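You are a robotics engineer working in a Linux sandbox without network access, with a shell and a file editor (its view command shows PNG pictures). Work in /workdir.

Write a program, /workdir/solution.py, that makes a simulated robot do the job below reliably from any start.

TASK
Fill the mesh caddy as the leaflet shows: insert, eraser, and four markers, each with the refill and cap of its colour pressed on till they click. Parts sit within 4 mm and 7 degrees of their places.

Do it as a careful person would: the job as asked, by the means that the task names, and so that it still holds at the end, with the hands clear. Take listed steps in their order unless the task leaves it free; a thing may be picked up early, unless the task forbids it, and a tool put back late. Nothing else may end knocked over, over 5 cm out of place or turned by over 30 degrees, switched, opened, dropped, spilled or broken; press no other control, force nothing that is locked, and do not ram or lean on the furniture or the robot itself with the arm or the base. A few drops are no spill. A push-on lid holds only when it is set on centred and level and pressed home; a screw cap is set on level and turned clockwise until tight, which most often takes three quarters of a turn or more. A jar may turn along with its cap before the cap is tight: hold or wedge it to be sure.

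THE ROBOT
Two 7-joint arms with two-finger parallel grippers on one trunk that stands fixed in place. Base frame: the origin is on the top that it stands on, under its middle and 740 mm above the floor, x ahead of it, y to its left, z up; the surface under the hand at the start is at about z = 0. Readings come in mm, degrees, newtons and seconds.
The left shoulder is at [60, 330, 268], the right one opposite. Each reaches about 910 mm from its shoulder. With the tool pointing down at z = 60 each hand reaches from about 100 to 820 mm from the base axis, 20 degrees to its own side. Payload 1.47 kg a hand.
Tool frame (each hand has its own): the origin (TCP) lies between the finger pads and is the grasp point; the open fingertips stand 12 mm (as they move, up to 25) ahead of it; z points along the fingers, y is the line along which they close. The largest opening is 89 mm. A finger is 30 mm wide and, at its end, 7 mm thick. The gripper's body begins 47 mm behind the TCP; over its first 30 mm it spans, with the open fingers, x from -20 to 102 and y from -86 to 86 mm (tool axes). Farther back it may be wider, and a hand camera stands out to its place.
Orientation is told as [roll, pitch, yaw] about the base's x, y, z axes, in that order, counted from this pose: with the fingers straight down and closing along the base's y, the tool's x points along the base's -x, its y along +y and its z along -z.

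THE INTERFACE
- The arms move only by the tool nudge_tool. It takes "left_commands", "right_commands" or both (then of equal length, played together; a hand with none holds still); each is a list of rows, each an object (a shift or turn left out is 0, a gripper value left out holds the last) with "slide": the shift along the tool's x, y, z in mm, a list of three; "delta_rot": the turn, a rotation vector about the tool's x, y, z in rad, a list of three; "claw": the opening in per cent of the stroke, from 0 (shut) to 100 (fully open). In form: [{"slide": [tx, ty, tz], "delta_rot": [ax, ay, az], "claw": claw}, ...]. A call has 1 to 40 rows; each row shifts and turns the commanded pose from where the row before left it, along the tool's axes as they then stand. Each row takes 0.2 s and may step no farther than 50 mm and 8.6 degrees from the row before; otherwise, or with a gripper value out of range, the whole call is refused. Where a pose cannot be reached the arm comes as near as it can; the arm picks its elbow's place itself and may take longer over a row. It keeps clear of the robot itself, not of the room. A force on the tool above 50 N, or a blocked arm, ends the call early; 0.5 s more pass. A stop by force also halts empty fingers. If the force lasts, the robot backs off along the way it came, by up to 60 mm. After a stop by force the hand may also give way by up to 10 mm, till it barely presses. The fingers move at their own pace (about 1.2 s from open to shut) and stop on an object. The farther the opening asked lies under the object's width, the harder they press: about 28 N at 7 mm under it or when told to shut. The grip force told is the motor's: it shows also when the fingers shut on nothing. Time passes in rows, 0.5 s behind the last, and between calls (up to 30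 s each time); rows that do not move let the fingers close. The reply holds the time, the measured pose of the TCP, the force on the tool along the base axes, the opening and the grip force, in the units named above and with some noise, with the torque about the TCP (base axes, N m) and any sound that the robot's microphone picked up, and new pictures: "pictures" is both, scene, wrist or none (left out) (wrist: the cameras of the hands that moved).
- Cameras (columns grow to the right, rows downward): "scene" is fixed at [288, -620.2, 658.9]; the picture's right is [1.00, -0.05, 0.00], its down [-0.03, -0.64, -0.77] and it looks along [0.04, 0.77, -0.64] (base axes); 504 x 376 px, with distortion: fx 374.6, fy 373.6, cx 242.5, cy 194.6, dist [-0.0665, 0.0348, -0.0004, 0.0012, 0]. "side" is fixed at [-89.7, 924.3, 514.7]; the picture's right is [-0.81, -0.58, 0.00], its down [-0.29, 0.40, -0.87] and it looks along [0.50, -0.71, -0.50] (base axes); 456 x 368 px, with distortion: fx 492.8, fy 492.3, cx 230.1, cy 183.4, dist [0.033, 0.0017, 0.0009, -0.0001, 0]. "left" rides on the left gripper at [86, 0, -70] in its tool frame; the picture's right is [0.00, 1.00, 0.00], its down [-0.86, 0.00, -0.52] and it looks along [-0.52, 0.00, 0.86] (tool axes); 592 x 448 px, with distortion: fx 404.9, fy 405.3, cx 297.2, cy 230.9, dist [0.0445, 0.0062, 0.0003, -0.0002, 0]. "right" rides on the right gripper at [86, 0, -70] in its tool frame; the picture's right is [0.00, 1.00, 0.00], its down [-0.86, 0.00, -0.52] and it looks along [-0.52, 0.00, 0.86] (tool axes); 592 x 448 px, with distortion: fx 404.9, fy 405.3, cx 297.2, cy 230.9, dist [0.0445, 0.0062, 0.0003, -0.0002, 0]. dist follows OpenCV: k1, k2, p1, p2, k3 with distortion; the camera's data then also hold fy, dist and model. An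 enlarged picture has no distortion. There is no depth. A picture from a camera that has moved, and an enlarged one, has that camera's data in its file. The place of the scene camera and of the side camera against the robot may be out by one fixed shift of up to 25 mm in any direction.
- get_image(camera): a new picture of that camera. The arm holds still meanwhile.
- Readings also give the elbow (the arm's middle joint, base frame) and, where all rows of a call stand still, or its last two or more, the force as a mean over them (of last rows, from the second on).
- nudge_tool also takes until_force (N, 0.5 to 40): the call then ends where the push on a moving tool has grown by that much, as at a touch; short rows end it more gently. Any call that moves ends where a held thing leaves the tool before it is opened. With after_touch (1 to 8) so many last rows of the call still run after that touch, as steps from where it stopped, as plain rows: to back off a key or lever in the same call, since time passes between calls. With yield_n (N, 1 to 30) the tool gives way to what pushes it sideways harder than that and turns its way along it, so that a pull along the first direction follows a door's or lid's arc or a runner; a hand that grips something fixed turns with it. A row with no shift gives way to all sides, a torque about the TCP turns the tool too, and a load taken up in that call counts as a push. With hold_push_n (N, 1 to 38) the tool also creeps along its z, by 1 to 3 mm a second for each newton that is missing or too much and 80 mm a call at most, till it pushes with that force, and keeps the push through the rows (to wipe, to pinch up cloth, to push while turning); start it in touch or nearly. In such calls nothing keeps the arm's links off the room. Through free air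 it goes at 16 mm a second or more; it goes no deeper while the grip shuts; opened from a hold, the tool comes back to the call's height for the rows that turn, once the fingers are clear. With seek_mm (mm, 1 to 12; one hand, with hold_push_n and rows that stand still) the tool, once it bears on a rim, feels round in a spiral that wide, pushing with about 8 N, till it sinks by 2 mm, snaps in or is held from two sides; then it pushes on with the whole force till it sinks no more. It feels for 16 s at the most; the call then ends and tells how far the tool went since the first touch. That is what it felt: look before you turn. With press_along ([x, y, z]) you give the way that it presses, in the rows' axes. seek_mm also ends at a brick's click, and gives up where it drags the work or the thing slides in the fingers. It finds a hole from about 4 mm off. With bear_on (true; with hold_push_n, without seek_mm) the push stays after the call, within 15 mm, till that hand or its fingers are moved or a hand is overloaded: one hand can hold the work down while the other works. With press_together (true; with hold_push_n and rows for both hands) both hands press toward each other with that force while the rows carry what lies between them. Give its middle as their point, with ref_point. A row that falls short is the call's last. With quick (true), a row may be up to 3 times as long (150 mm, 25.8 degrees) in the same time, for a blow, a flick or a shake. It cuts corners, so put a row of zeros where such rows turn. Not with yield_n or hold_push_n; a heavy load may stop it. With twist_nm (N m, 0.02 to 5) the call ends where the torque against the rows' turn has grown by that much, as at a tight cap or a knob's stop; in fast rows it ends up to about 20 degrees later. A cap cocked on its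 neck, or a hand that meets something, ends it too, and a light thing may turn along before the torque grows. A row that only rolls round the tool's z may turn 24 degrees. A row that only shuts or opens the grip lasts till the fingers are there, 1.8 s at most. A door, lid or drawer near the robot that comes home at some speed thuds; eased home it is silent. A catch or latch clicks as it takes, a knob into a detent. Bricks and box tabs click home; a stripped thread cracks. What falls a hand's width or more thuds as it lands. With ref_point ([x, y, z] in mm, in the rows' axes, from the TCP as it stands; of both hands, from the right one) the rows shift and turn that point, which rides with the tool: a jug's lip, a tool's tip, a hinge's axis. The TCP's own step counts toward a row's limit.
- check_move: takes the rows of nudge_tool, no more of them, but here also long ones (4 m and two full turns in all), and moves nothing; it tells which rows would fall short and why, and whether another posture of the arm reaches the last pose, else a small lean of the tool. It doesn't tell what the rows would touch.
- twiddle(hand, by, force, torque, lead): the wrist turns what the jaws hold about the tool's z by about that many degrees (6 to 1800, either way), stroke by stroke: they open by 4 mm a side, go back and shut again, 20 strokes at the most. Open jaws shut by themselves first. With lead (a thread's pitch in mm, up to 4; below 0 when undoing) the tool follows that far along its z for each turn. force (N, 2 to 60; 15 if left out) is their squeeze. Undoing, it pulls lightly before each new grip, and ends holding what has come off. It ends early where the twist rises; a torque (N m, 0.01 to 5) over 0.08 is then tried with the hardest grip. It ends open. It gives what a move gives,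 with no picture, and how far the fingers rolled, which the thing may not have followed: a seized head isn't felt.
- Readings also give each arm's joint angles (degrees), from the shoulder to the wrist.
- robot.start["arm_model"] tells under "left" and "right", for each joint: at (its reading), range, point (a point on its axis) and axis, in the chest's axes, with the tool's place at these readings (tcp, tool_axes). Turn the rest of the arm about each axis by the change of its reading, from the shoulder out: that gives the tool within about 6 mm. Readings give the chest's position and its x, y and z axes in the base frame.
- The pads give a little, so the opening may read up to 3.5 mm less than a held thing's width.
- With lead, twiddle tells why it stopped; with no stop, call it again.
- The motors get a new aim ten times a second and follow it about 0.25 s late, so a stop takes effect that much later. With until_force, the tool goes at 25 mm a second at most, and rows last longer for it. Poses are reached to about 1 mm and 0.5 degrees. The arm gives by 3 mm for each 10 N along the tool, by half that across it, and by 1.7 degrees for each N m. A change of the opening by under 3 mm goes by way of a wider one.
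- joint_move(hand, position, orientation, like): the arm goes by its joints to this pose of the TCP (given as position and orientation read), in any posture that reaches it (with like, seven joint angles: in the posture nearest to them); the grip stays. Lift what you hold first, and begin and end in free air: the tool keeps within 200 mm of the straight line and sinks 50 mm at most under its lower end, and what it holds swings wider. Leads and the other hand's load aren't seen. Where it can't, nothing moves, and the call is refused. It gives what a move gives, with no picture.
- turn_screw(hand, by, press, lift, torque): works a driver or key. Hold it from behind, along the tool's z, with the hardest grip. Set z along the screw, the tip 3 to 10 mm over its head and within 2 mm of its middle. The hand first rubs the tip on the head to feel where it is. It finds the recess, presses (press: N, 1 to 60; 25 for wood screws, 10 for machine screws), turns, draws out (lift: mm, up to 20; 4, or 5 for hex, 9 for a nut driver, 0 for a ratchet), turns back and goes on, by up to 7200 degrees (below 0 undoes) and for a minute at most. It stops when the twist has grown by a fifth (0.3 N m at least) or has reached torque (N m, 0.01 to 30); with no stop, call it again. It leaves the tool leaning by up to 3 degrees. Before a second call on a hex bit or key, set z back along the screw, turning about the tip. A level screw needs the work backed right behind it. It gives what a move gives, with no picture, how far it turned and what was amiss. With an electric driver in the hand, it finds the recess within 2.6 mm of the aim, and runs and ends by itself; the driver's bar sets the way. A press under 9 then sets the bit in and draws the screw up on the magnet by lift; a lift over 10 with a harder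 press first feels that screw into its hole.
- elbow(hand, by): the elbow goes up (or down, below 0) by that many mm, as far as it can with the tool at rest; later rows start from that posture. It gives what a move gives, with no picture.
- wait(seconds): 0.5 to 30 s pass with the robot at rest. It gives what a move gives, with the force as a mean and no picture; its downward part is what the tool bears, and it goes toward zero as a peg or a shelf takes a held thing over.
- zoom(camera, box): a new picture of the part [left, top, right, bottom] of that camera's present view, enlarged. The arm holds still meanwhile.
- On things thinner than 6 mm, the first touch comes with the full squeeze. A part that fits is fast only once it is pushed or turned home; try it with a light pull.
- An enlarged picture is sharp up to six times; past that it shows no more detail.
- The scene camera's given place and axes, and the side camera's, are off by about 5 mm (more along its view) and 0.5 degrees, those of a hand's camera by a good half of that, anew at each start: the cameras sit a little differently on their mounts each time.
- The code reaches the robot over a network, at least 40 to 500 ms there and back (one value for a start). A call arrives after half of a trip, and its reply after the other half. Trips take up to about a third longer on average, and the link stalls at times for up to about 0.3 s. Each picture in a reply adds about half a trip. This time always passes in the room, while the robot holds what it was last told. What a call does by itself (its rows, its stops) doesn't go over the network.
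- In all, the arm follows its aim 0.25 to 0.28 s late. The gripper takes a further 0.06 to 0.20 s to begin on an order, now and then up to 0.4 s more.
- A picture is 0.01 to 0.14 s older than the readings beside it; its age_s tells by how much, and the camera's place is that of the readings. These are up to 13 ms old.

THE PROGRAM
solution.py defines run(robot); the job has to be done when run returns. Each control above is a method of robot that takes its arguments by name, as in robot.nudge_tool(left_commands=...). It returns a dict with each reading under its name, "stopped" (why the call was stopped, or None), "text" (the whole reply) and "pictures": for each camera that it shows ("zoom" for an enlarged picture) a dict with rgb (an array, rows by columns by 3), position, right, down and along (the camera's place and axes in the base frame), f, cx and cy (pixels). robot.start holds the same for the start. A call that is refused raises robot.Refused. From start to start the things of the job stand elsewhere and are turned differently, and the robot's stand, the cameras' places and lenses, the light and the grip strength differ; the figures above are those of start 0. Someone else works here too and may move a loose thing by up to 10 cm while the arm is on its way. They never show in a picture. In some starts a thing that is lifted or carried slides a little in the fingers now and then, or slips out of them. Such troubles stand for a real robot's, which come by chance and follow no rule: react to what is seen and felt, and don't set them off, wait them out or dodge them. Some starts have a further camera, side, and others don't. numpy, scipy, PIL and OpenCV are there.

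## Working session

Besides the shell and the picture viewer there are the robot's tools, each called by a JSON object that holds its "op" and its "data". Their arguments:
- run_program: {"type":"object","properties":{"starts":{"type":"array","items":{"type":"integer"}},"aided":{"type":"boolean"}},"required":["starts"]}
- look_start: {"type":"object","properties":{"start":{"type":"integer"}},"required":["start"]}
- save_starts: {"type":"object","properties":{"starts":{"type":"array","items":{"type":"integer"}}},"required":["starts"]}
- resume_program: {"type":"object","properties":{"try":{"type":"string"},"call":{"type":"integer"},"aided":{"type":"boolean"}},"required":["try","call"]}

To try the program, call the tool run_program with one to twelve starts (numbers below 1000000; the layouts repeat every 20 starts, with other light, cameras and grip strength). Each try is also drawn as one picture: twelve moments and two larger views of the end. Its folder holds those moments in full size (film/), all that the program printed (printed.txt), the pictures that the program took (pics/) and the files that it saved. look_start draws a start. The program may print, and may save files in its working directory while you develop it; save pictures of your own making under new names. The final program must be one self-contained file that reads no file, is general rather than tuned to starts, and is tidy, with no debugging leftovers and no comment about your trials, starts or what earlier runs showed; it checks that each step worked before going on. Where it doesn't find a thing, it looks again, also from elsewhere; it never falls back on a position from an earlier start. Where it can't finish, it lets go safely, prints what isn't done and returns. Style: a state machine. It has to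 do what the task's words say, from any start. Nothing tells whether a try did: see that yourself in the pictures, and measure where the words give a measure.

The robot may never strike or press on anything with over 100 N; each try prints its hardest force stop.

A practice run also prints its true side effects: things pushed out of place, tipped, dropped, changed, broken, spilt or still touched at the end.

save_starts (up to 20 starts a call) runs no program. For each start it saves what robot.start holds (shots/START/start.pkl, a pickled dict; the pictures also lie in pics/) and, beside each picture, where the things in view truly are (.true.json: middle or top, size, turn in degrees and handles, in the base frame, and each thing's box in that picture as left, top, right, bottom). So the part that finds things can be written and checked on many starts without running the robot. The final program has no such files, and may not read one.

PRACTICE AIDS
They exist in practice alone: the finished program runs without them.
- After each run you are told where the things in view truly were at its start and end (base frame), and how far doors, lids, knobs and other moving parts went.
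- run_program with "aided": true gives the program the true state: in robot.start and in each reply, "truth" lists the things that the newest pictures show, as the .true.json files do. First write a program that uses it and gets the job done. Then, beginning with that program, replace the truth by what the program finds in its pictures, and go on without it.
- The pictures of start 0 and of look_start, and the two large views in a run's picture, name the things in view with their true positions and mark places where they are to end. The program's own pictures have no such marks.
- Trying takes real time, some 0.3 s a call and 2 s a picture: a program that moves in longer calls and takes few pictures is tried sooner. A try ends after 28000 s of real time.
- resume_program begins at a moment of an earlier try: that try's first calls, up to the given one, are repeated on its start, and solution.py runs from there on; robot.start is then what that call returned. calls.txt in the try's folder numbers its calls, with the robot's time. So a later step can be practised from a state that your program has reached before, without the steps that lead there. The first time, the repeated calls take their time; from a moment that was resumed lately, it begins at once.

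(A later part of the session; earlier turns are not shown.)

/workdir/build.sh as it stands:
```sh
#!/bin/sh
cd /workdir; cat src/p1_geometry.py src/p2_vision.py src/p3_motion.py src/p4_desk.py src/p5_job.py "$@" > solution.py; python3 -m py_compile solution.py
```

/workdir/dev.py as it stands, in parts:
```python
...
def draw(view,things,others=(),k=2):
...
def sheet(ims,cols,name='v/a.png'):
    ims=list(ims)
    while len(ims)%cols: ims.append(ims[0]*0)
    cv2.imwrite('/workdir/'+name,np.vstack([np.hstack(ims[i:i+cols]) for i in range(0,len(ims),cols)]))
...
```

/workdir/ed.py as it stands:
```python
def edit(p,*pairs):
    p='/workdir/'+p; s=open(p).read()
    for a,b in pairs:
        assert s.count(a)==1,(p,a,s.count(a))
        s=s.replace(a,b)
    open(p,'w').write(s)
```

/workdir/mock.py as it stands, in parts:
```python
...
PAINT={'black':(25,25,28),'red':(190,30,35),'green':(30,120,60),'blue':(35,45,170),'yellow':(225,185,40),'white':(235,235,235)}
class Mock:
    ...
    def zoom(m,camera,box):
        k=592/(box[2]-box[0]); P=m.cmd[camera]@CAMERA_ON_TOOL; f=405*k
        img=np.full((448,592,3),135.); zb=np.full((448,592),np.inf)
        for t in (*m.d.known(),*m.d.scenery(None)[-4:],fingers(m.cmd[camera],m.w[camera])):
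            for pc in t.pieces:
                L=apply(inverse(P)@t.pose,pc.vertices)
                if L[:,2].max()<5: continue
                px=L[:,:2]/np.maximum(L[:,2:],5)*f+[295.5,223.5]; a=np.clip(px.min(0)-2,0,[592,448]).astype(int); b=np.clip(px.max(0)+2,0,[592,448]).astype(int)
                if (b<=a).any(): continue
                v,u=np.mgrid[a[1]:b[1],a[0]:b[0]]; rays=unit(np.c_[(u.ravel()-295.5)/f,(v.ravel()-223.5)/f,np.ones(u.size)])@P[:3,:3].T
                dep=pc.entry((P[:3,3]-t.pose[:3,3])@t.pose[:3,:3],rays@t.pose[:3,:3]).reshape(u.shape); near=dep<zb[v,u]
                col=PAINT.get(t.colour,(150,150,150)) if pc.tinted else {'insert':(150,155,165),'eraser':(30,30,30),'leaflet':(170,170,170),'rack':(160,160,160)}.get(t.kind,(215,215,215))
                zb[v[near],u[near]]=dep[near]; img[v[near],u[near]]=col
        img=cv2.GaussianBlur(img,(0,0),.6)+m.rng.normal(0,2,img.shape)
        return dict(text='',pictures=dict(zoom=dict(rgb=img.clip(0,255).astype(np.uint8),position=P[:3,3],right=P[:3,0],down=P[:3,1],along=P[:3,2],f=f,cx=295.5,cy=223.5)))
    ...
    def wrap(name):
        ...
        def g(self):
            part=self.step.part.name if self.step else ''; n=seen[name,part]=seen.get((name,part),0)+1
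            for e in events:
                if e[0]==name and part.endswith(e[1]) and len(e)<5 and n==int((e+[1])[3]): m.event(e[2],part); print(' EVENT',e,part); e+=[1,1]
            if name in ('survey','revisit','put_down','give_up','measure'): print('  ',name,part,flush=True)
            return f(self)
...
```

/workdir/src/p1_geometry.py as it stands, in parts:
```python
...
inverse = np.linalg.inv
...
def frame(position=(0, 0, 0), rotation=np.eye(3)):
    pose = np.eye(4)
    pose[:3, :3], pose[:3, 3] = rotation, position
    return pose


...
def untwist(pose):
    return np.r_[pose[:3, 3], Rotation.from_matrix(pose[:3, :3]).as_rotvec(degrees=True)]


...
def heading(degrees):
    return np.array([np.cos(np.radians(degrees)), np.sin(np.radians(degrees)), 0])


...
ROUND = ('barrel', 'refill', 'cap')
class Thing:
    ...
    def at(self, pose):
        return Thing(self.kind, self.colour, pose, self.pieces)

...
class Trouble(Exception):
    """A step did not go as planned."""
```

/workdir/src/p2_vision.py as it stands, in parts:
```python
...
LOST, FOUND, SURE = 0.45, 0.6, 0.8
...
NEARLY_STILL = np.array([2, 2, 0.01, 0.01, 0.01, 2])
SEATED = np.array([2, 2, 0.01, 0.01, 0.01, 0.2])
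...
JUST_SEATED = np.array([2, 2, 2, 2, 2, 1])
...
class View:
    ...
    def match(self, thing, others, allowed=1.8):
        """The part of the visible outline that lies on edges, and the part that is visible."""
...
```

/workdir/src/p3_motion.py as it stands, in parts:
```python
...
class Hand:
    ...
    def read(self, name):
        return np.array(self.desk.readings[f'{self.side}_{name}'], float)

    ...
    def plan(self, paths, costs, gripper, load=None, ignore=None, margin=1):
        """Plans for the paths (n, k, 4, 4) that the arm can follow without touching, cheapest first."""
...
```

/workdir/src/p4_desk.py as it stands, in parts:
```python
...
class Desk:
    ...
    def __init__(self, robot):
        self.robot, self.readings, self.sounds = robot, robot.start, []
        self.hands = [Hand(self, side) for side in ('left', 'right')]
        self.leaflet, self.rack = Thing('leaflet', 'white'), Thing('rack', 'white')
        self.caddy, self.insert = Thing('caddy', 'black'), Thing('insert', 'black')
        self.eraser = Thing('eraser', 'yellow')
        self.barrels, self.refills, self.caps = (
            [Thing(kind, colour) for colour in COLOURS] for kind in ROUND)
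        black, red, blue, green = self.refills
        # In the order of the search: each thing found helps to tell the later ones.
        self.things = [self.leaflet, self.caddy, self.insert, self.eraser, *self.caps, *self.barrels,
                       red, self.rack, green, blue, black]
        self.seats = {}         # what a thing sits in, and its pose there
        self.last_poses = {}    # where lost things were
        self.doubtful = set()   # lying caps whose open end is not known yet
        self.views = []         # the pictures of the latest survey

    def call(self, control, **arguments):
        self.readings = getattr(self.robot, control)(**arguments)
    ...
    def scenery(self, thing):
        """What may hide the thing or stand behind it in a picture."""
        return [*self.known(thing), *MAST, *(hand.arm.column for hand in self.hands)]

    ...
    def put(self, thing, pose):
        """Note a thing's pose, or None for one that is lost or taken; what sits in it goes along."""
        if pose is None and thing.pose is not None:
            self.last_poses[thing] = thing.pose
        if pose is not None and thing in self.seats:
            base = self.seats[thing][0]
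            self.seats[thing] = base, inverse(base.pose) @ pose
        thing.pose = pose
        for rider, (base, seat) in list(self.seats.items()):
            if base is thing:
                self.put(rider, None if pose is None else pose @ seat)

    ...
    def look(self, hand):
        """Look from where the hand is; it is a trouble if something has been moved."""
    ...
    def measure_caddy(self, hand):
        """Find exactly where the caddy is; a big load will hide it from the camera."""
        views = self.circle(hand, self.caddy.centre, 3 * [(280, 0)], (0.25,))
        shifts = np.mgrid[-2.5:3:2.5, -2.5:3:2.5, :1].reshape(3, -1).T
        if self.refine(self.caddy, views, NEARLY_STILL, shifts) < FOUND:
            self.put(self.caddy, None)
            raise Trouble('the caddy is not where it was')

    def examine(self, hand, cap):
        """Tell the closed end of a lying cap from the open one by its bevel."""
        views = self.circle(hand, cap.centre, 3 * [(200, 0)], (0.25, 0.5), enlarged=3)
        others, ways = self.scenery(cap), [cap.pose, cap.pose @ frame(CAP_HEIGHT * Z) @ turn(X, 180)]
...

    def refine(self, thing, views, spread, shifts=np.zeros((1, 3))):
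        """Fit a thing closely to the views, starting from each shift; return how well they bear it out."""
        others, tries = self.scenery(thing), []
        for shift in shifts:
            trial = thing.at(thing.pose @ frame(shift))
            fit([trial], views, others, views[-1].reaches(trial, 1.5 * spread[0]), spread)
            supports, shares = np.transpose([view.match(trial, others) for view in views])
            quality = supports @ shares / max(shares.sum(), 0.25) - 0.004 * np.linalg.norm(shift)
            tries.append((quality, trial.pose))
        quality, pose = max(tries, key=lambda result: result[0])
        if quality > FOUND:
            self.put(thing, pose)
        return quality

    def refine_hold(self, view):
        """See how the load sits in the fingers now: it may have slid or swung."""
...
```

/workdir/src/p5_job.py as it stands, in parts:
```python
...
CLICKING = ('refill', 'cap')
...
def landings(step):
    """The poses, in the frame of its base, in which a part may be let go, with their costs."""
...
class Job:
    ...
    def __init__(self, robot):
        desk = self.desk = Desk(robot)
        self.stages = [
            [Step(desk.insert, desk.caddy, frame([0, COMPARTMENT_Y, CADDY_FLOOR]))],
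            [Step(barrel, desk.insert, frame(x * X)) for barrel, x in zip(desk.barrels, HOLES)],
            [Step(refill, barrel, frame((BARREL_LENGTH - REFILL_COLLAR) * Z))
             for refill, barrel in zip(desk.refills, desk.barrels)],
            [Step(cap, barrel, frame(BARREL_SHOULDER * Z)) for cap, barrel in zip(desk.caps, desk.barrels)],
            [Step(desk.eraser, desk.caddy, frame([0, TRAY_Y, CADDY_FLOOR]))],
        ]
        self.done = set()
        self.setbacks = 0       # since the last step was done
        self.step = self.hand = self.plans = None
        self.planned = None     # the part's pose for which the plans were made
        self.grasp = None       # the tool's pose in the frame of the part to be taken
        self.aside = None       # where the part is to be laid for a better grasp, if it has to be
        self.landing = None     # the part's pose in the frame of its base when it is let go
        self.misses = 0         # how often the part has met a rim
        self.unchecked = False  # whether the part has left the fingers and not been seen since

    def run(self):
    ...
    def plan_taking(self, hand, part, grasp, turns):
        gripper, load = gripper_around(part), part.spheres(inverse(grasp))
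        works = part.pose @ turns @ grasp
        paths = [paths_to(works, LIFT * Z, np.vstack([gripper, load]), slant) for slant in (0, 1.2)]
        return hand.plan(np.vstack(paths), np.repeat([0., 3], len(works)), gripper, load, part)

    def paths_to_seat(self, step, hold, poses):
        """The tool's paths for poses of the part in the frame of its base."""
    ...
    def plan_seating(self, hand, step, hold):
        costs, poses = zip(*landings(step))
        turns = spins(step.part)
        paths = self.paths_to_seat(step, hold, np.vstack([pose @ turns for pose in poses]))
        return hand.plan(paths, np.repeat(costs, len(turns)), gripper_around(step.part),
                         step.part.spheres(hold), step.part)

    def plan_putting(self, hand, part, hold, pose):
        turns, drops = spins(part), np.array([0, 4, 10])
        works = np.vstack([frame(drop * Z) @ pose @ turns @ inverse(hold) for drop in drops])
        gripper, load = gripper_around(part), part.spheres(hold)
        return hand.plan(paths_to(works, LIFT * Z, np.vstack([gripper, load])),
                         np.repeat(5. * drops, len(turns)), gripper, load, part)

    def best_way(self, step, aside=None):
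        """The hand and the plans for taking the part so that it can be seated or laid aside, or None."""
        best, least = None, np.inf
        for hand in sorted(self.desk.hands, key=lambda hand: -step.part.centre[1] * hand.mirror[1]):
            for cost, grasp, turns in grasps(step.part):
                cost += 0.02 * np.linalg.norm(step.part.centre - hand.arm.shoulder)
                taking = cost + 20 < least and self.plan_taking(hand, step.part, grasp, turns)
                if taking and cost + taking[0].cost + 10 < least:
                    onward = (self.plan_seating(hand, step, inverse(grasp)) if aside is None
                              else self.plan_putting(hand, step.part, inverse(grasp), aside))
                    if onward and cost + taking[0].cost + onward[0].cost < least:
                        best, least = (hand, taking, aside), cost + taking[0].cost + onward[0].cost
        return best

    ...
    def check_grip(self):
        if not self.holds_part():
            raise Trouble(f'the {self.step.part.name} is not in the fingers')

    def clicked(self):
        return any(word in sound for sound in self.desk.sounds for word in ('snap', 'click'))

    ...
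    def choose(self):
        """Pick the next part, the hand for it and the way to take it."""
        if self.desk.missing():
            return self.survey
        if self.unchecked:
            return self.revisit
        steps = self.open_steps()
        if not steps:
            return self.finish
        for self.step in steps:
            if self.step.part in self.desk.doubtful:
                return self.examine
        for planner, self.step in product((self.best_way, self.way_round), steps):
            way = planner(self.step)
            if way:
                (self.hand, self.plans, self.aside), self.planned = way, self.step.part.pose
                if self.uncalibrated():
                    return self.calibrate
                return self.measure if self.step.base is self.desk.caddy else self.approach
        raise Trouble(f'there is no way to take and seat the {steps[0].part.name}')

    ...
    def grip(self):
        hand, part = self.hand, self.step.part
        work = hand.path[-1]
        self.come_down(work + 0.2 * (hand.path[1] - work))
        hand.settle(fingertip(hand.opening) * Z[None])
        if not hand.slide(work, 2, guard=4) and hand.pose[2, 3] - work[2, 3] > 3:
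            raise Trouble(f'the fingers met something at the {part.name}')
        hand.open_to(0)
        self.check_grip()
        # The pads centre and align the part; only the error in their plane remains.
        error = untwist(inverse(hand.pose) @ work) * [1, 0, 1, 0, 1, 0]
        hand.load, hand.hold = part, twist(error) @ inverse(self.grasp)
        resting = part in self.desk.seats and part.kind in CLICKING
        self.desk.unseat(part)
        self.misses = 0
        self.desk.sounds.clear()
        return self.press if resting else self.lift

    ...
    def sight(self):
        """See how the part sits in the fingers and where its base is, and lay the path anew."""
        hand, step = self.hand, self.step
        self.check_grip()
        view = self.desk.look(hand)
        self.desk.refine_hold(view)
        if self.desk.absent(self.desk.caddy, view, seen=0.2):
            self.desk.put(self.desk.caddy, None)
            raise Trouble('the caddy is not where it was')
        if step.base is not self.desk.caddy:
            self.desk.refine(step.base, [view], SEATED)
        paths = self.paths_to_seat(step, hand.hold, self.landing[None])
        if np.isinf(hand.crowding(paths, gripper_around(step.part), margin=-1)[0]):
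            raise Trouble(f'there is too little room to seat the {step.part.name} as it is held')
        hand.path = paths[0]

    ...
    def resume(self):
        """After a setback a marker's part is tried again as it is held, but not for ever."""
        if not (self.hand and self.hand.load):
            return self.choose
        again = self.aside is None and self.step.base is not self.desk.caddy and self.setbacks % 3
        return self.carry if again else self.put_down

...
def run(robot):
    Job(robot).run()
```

```bash
cd /workdir; pgrep -af mock.py; tail -12 v/m1.txt
grep -n "def judge" -A16 src/p5_job.py
```

```text
Setback: the red barrel is not in the insert.
   survey red barrel
 EVENT ['align', 'blue barrel', 'dropin'] blue barrel
Setback: there is too little room to seat the blue barrel as it is held.
   revisit blue barrel
 EVENT ['approach', 'refill', 'moverack'] green refill
Setback: the red refill is not where it was.
Setback: the blue refill is not where it was.
   survey green refill
 EVENT ['lower', 'green refill', 'dropin'] green refill
Setback: the green refill is not in the fingers.
   revisit green refill
379:    def judge(self, views):
380-        """See whether the part sits as it should."""
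381-        step, part = self.step, self.step.part
382-        self.unchecked = False
383-        if self.desk.refine(part, views, JUST_SEATED, np.outer((0, 5, 10), Z)) < FOUND and not self.clicked():
384-            self.desk.unseat(part)
385-            raise Trouble(f'the {part.name} is not in the {step.base.name}')
386-        error = untwist(inverse(step.seat) @ self.desk.seats[part][1])
387-        if not (self.clicked() if part.kind in CLICKING else error[2] < 3 and np.abs(error[3:]).max() < 5):
388-            raise Trouble(f'the {part.name} is not home in the {step.base.name}')
389-        self.desk.seat(part, step.base, step.seat)
390-        self.done.add(part)
391-        self.setbacks = 0
392-        return self.choose
393-
394-    def recover(self):
395-        """Get clear of the work and find out what the setback has left behind."""
```

```bash
cd /workdir && python3 - <<'E'
from ed import edit
edit('src/p5_job.py',
("""        self.check_grip()
        view = self.desk.look(hand)
        self.desk.refine_hold(view)
""","""        view = self.desk.look(hand)
        self.check_grip()
        self.desk.refine_hold(view)
"""))
edit('mock.py',
("print('  ',name,part,flush=True)","print('  ',name,part,f'{time.time()-t0:.0f}s',flush=True)"),
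("    run(m)\n","    import faulthandler; faulthandler.dump_traceback_later(400,exit=True)\n    run(m)\n"))
E
export OMP_NUM_THREADS=1; timeout 500 python3 -u mock.py 7 lower:green-refill:dropin inspect:red-cap:movecaddy carry:blue-cap:drop carry:eraser:movecaddy > v/m0.txt 2>&1 & timeout 500 python3 -u mock.py 7 align:insert:movecaddy:1 align:blue-barrel:dropin approach:refill:moverack  > v/m1.txt 2>&1; wait; cat v/m0.txt v/m1.txt
```

```text
   survey  0s
   measure insert 16s
 EVENT ['lower', 'green refill', 'dropin'] green refill
Setback: the green refill is not in the fingers.
   revisit green refill 48s
Setback: the green refill is not home in the green barrel.
Setback: there is no way to take and seat the green refill.
Setback: there is no way to take and seat the green refill.
Setback: there is no way to take and seat the green refill.
Timeout (0:06:40)!
Thread 0x00007fb62971b780 (most recent call first):
  File "/workdir/src/p3_motion.py", line 43 in forward
  File "/workdir/src/p3_motion.py", line 50 in solve
  File "/workdir/src/p3_motion.py", line 225 in postures_for
  File "/workdir/src/p3_motion.py", line 214 in plan
  File "/workdir/src/p5_job.py", line 107 in plan_taking
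  File "/workdir/src/p5_job.py", line 135 in best_way
  File "/workdir/src/p5_job.py", line 148 in way_round
  File "/workdir/src/p5_job.py", line 224 in choose
  File "/workdir/mock.py", line 111 in g
  File "/workdir/src/p5_job.py", line 95 in run
  File "/workdir/src/p5_job.py", line 447 in run
  File "/workdir/mock.py", line 115 in <module>
   survey  0s
   measure insert 16s
 EVENT ['align', 'insert', 'movecaddy', '1'] insert
Setback: the caddy is not where it was.
   survey insert 19s
   put_down insert 21s
   measure insert 28s
 EVENT ['align', 'blue barrel', 'dropin'] blue barrel
Setback: the blue barrel is not in the fingers.
   revisit blue barrel 44s
 EVENT ['approach', 'refill', 'moverack'] green refill
Setback: the red refill is not where it was.
   survey green refill 55s
   measure eraser 97s
The caddy is filled.
['7', 'align:insert:movecaddy:1', 'align:blue-barrel:dropin', 'approach:refill:moverack'] 103s 533 calls; not seated: []
```

```bash
cd /workdir && python3 - <<'E'
from ed import edit
edit('src/p4_desk.py',
('''    def refine(self, thing, views, spread, shifts=np.zeros((1, 3))):
        """Fit a thing closely to the views, starting from each shift; return how well they bear it out."""
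        others, tries = self.scenery(thing), []
        for shift in shifts:
            trial = thing.at(thing.pose @ frame(shift))
''','''    def refine(self, thing, views, spread, offsets=()):
        """Fit a thing closely to the views, also from offset poses; return how well they bear it out."""
        others, tries = self.scenery(thing), []
        for offset in (np.eye(4), *offsets):
            trial = thing.at(thing.pose @ offset)
'''),
("- 0.004 * np.linalg.norm(shift)","- 0.004 * np.linalg.norm(offset[:3, 3])"),
("""        shifts = np.mgrid[-2.5:3:2.5, -2.5:3:2.5, :1].reshape(3, -1).T
        if self.refine(self.caddy, views, NEARLY_STILL, shifts) < FOUND:
""","""        offsets = [frame(3 * heading(yaw)) for yaw in range(0, 360, 45)]
        if self.refine(self.caddy, views, NEARLY_STILL, offsets) < FOUND:
"""))
edit('src/p5_job.py',
("""        if self.desk.refine(part, views, JUST_SEATED, np.outer((0, 5, 10), Z)) < FOUND and not self.clicked():
""","""        caught = [frame(5 * Z), frame(10 * Z), inverse(step.seat) @ landings(step)[0][1]]
        if self.desk.refine(part, views, JUST_SEATED, caught) < FOUND and not self.clicked():
"""),
("""        return hand.plan(np.vstack(paths), np.repeat([0., 3], len(works)), gripper, load, part)
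""","""        return hand.plan(np.vstack(paths), np.repeat([0., 3], len(works)), gripper,
                         None if self.needs_pressing(part) else load, part)
"""),
("""                    onward = (self.plan_seating(hand, step, inverse(grasp)) if aside is None
                              else self.plan_putting(hand, step.part, inverse(grasp), aside))
""","""                    if self.needs_pressing(step.part):
                        onward = taking
                    elif aside is None:
                        onward = self.plan_seating(hand, step, inverse(grasp))
                    else:
                        onward = self.plan_putting(hand, step.part, inverse(grasp), aside)
"""),
("""        resting = part in self.desk.seats and part.kind in CLICKING
""","""        in_seat = self.needs_pressing(part)
"""),
("return self.press if resting else self.lift","return self.press if in_seat else self.lift"),
("""    def clicked(self):""","""    def needs_pressing(self, part):
        \"\"\"Whether a marker's part stands in its seat already, though not home.\"\"\"
        return part in self.desk.seats and part.kind in ROUND

    def clicked(self):"""),
)
E
export OMP_NUM_THREADS=1; timeout 500 python3 -u mock.py 7 lower:green-refill:dropin inspect:red-cap:movecaddy carry:blue-cap:drop align:black-cap:dropin carry:eraser:movecaddy > v/m0.txt 2>&1 & timeout 500 python3 -u mock.py 16 carry:insert:drop carry:red-barrel:movecaddy carry:red-refill:drop carry:black-refill:drop carry:eraser:drop  > v/m1.txt 2>&1; wait; cat v/m0.txt v/m1.txt
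```

```text
   survey  0s
   measure insert 13s
 EVENT ['lower', 'green refill', 'dropin'] green refill
Setback: the green refill is not in the fingers.
   revisit green refill 42s
Setback: the green refill is not home in the green barrel.
 EVENT ['carry', 'blue cap', 'drop'] blue cap
Setback: the blue cap is not in the fingers.
   revisit blue cap 69s
Setback: the blue cap is not in the blue barrel.
   survey blue cap 70s
 EVENT ['inspect', 'red cap', 'movecaddy'] red cap
Setback: the caddy is not where it was.
   survey red cap 84s
   revisit red cap 88s
 EVENT ['align', 'black cap', 'dropin'] black cap
Setback: the black cap is not in the fingers.
   revisit black cap 94s
Setback: the black cap is not home in the black barrel.
   measure eraser 98s
 EVENT ['carry', 'eraser', 'movecaddy'] eraser
Setback: the caddy is not where it was.
   survey eraser 105s
   put_down eraser 107s
   measure eraser 108s
Setback: the eraser is not where it was.
   survey eraser 112s
   measure eraser 116s
Setback: there is too little room to seat the eraser as it is held.
   put_down eraser 120s
   measure eraser 121s
Setback: there is too little room to seat the eraser as it is held.
   put_down eraser 126s
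   measure eraser 127s
Setback: there is too little room to seat the eraser as it is held.
   put_down eraser 132s
   measure eraser 133s
Setback: there is too little room to seat the eraser as it is held.
   put_down eraser 138s
   measure eraser 139s
Setback: there is too little room to seat the eraser as it is held.
   put_down eraser 144s
   measure eraser 145s
Setback: there is too little room to seat the eraser as it is held.
   put_down eraser 149s
   measure eraser 150s
Setback: there is too little room to seat the eraser as it is held.
   give_up eraser 155s
   put_down eraser 155s
Not done: eraser.
['7', 'lower:green-refill:dropin', 'inspect:red-cap:movecaddy', 'carry:blue-cap:drop', 'align:black-cap:dropin', 'carry:eraser:movecaddy'] 155s 868 calls; not seated: ['eraser']
   survey  0s
   measure insert 18s
 EVENT ['carry', 'insert', 'drop'] insert
Setback: the insert is not in the fingers.
   revisit insert 21s
Setback: the insert is not in the caddy.
   survey insert 22s
   measure insert 27s
 EVENT ['carry', 'red barrel', 'movecaddy'] red barrel
Setback: the caddy is not where it was.
   survey red barrel 50s
 EVENT ['carry', 'black refill', 'drop'] black refill
Setback: the black refill is not in the fingers.
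   revisit black refill 63s
Setback: the black refill is not in the black barrel.
   survey black refill 64s
Setback: the black refill is not home in the black barrel.
 EVENT ['carry', 'red refill', 'drop'] red refill
Setback: the red refill is not in the fingers.
   revisit red refill 78s
Setback: the red refill is not in the red barrel.
   survey red refill 79s
Setback: the red refill is not home in the red barrel.
   measure eraser 121s
 EVENT ['carry', 'eraser', 'drop'] eraser
Setback: the eraser is not in the fingers.
   revisit eraser 125s
Setback: the eraser is not in the caddy.
   survey eraser 127s
   measure eraser 131s
Setback: the eraser is not where it was.
   survey eraser 135s
   measure eraser 139s
Setback: there is too little room to seat the eraser as it is held.
   put_down eraser 144s
   measure eraser 145s
The caddy is filled.
['16', 'carry:insert:drop', 'carry:red-barrel:movecaddy', 'carry:red-refill:drop', 'carry:black-refill:drop', 'carry:eraser:drop'] 152s 760 calls; not seated: []
```

```bash
cd /workdir && python3 - <<'E'
from ed import edit
edit('src/p4_desk.py',
("""        self.views = []         # the pictures of the latest survey
""","""        self.views = []         # the pictures of the latest survey
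        self.measured = False   # whether the caddy's pose is known exactly
"""),
("""        thing.pose = pose
        for rider""","""        thing.pose = pose
        self.measured &= thing is not self.caddy
        for rider"""),
("""            self.put(self.caddy, None)
            raise Trouble('the caddy is not where it was')
""","""            self.put(self.caddy, None)
            raise Trouble('the caddy is not where it was')
        for rider in list(self.seats):
            self.refine(rider, views, SEATED)
        self.measured = True
"""))
edit('src/p5_job.py',
("                return self.measure if self.step.base is self.desk.caddy else self.approach",
 "                return self.approach if self.desk.measured and self.step.base is not self.desk.caddy else self.measure"),
("""                self.misses = 0
                raise""","""                self.misses, self.desk.measured = 0, False
                raise"""),
('''        """After a setback a marker's part is tried again as it is held, but not for ever."""''',
 '''        """After a setback a part is tried again as it is held, unless it hides a caddy to be measured."""'''),
("        again = self.aside is None and self.step.base is not self.desk.caddy and self.setbacks % 3\n        return self.carry if again else self.put_down",
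 "        located = self.desk.measured or self.step.base is not self.desk.caddy\n        return self.carry if located and self.aside is None and self.setbacks % 3 else self.put_down"))
edit('mock.py',
("""                col=PAINT.get""","""                hull=cv2.fillConvexPoly(np.zeros(u.shape,np.uint8),cv2.convexHull(((px-a)*16).astype(np.int32)),1,cv2.LINE_8,4)
                if L[:,2].min()>5: near&=hull>0
                col=PAINT.get"""))
E
export OMP_NUM_THREADS=1; timeout 500 python3 -u mock.py 2 carry:eraser:movecaddy align:red-barrel:movecaddy > v/m0.txt 2>&1 & timeout 500 python3 -u mock.py 13 align:eraser:slide carry:red-cap:vanish > v/m1.txt 2>&1; wait; cat v/m0.txt v/m1.txt; ./build.sh src/x_snap.py src/x_log.py
```

```text
   survey  0s
   measure insert 16s
Setback: the views of the left camera do not agree.
   survey black barrel 27s
Setback: the views of the left camera do not agree.
   survey black barrel 37s
Setback: the views of the left camera do not agree.
   survey black barrel 46s
Setback: the views of the left camera do not agree.
   survey black barrel 55s
Setback: the views of the left camera do not agree.
   survey black barrel 64s
Setback: the views of the left camera do not agree.
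   survey black barrel 74s
Setback: the views of the left camera do not agree.
   survey black barrel 83s
Setback: the views of the left camera do not agree.
   survey black barrel 92s
Setback: the views of the left camera do not agree.
   give_up black barrel 101s
Not done: black barrel, red barrel, blue barrel, green barrel, black refill, red refill, blue refill, green refill, black cap, red cap, blue cap, green cap, eraser.
['2', 'carry:eraser:movecaddy', 'align:red-barrel:movecaddy'] 101s 449 calls; not seated: ['black barrel', 'red barrel', 'blue barrel', 'green barrel', 'black refill', 'red refill', 'blue refill', 'green refill', 'black cap', 'red cap', 'blue cap', 'green cap', 'eraser']
   survey  0s
   measure insert 16s
   put_down red cap 94s
 EVENT ['carry', 'red cap', 'vanish'] red cap
Setback: the red cap is not in the fingers.
   revisit red cap 98s
Setback: the red cap is not in the red barrel.
   survey red cap 99s
Setback: the red cap is nowhere to be seen.
   survey red cap 104s
Setback: the red cap is nowhere to be seen.
   survey red cap 109s
Setback: the red cap is nowhere to be seen.
   survey red cap 114s
Setback: the red cap is nowhere to be seen.
   survey red cap 119s
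Setback: the red cap is nowhere to be seen.
   survey red cap 123s
Setback: the red cap is nowhere to be seen.
   survey red cap 128s
Setback: the red cap is nowhere to be seen.
   give_up red cap 133s
Not done: red cap, eraser.
['13', 'align:eraser:slide', 'carry:red-cap:vanish'] 133s 734 calls; not seated: ['red cap', 'eraser']
```

```bash
cd /workdir && cat > t6.py <<'E'
__name__='x'
exec(open('/workdir/mock.py').read())
m=Mock(2)
_fit=fit
def fit(things,views,others,reaches,*a,hand=None,**k):
    _fit(things,views,others,reaches,*a,hand=hand,**k)
    if hand:
        print(hand.side,untwist(hand.mount).round(2),[np.round(v.match(things[0],others,1.2),2).tolist() for v in views])
        if hand.side=='left': sheet([draw(v,things,others,k=1) for v in views],3); sys.exit()
run(m)
E
OMP_NUM_THREADS=1 python3 t6.py
```

```text
right [ 0.01  0.04 -0.    0.01 -0.    0.  ] [[1.0, 0.96], [1.0, 1.0], [1.0, 1.0], [1.0, 1.0], [1.0, 1.0], [1.0, 1.0]]
left [-0.04  0.76 -0.19  0.14 -0.01 -0.15] [[0.99, 1.0], [0.98, 1.0], [0.99, 0.98], [1.0, 1.0], [0.99, 1.0], [0.51, 1.0]]
```

View /workdir/v/a.png

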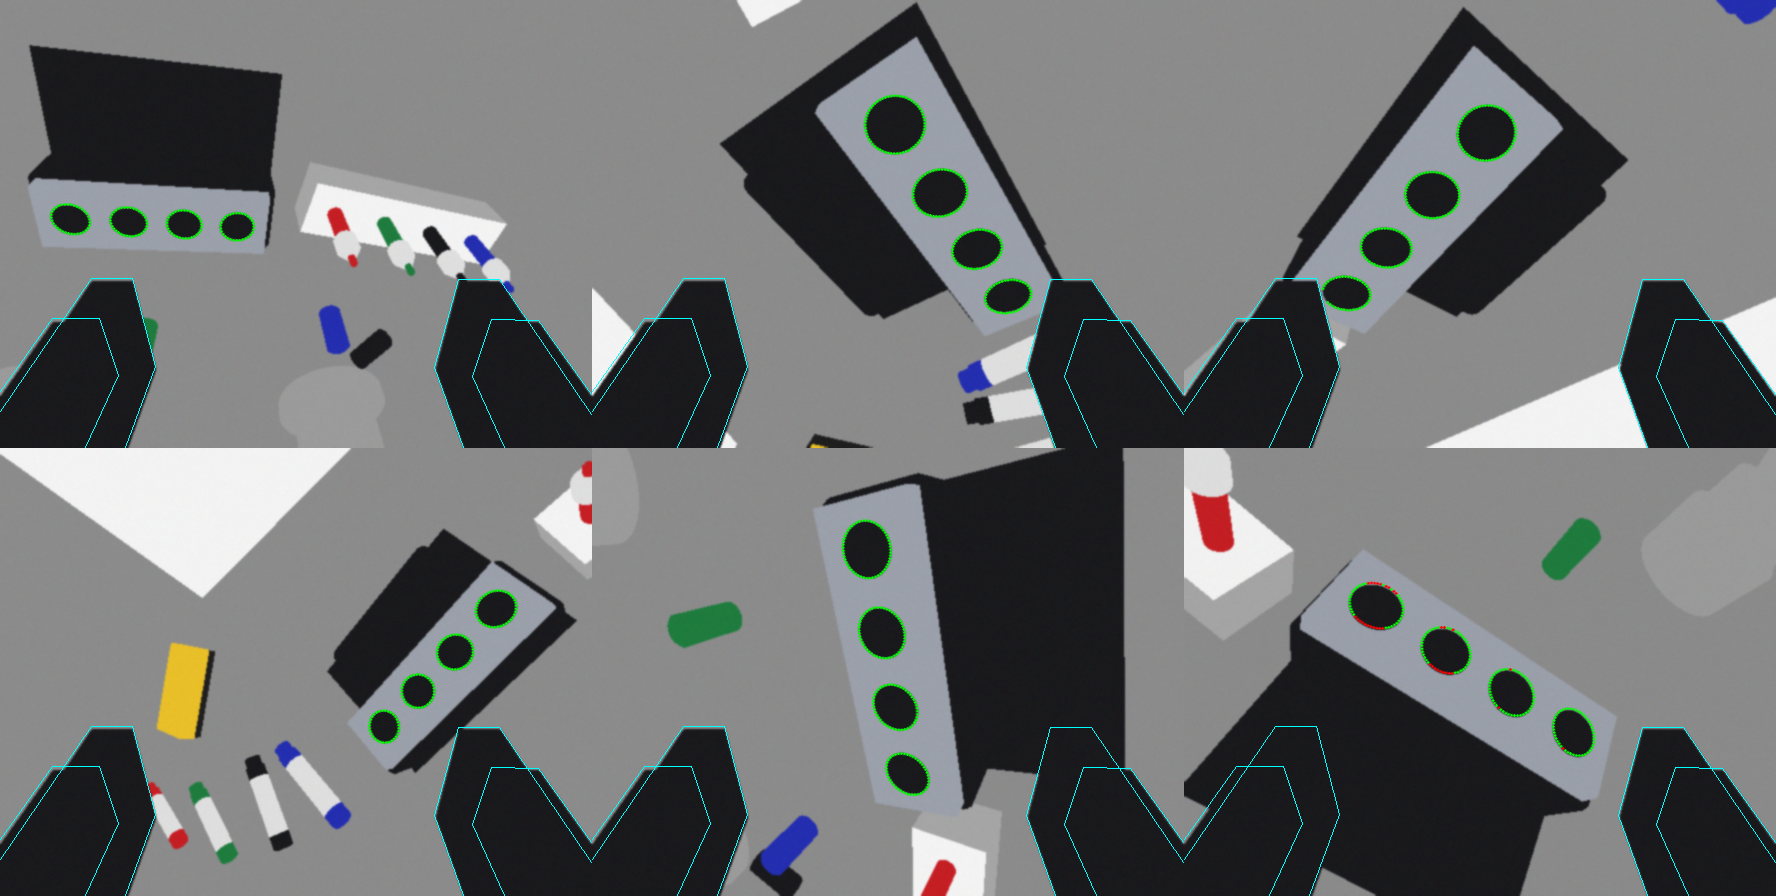

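```bash
cd /workdir && ls && wc -l src/*.py solution.py && cat build.sh
```

```text
__pycache__
an_moves.py
build.sh
cal1.py
cal_right0.npy
data.py
dev.py
dims.py
dry.py
ed.py
explore_base.py
kin0.py
lib0.py
m1.py
m2.py
mkresume.py
mock.py
mont.py
mounts.pkl
pics
probe_base.py
rect.py
rep.py
runs
shots
show.py
solution.py
src
start0
summ.py
t1.py
t2.py
t3.py
t4.py
t5.py
t6.py
v
   248 src/p1_geometry.py
   371 src/p2_vision.py
   376 src/p3_motion.py
   276 src/p4_desk.py
   457 src/p5_job.py
    26 src/x_collect.py
    93 src/x_log.py
    10 src/x_probe.py
    30 src/x_snap.py
  1851 solution.py
  3738 total
#!/bin/sh
cd /workdir; cat src/p1_geometry.py src/p2_vision.py src/p3_motion.py src/p4_desk.py src/p5_job.py "$@" > solution.py; python3 -m py_compile solution.py
```

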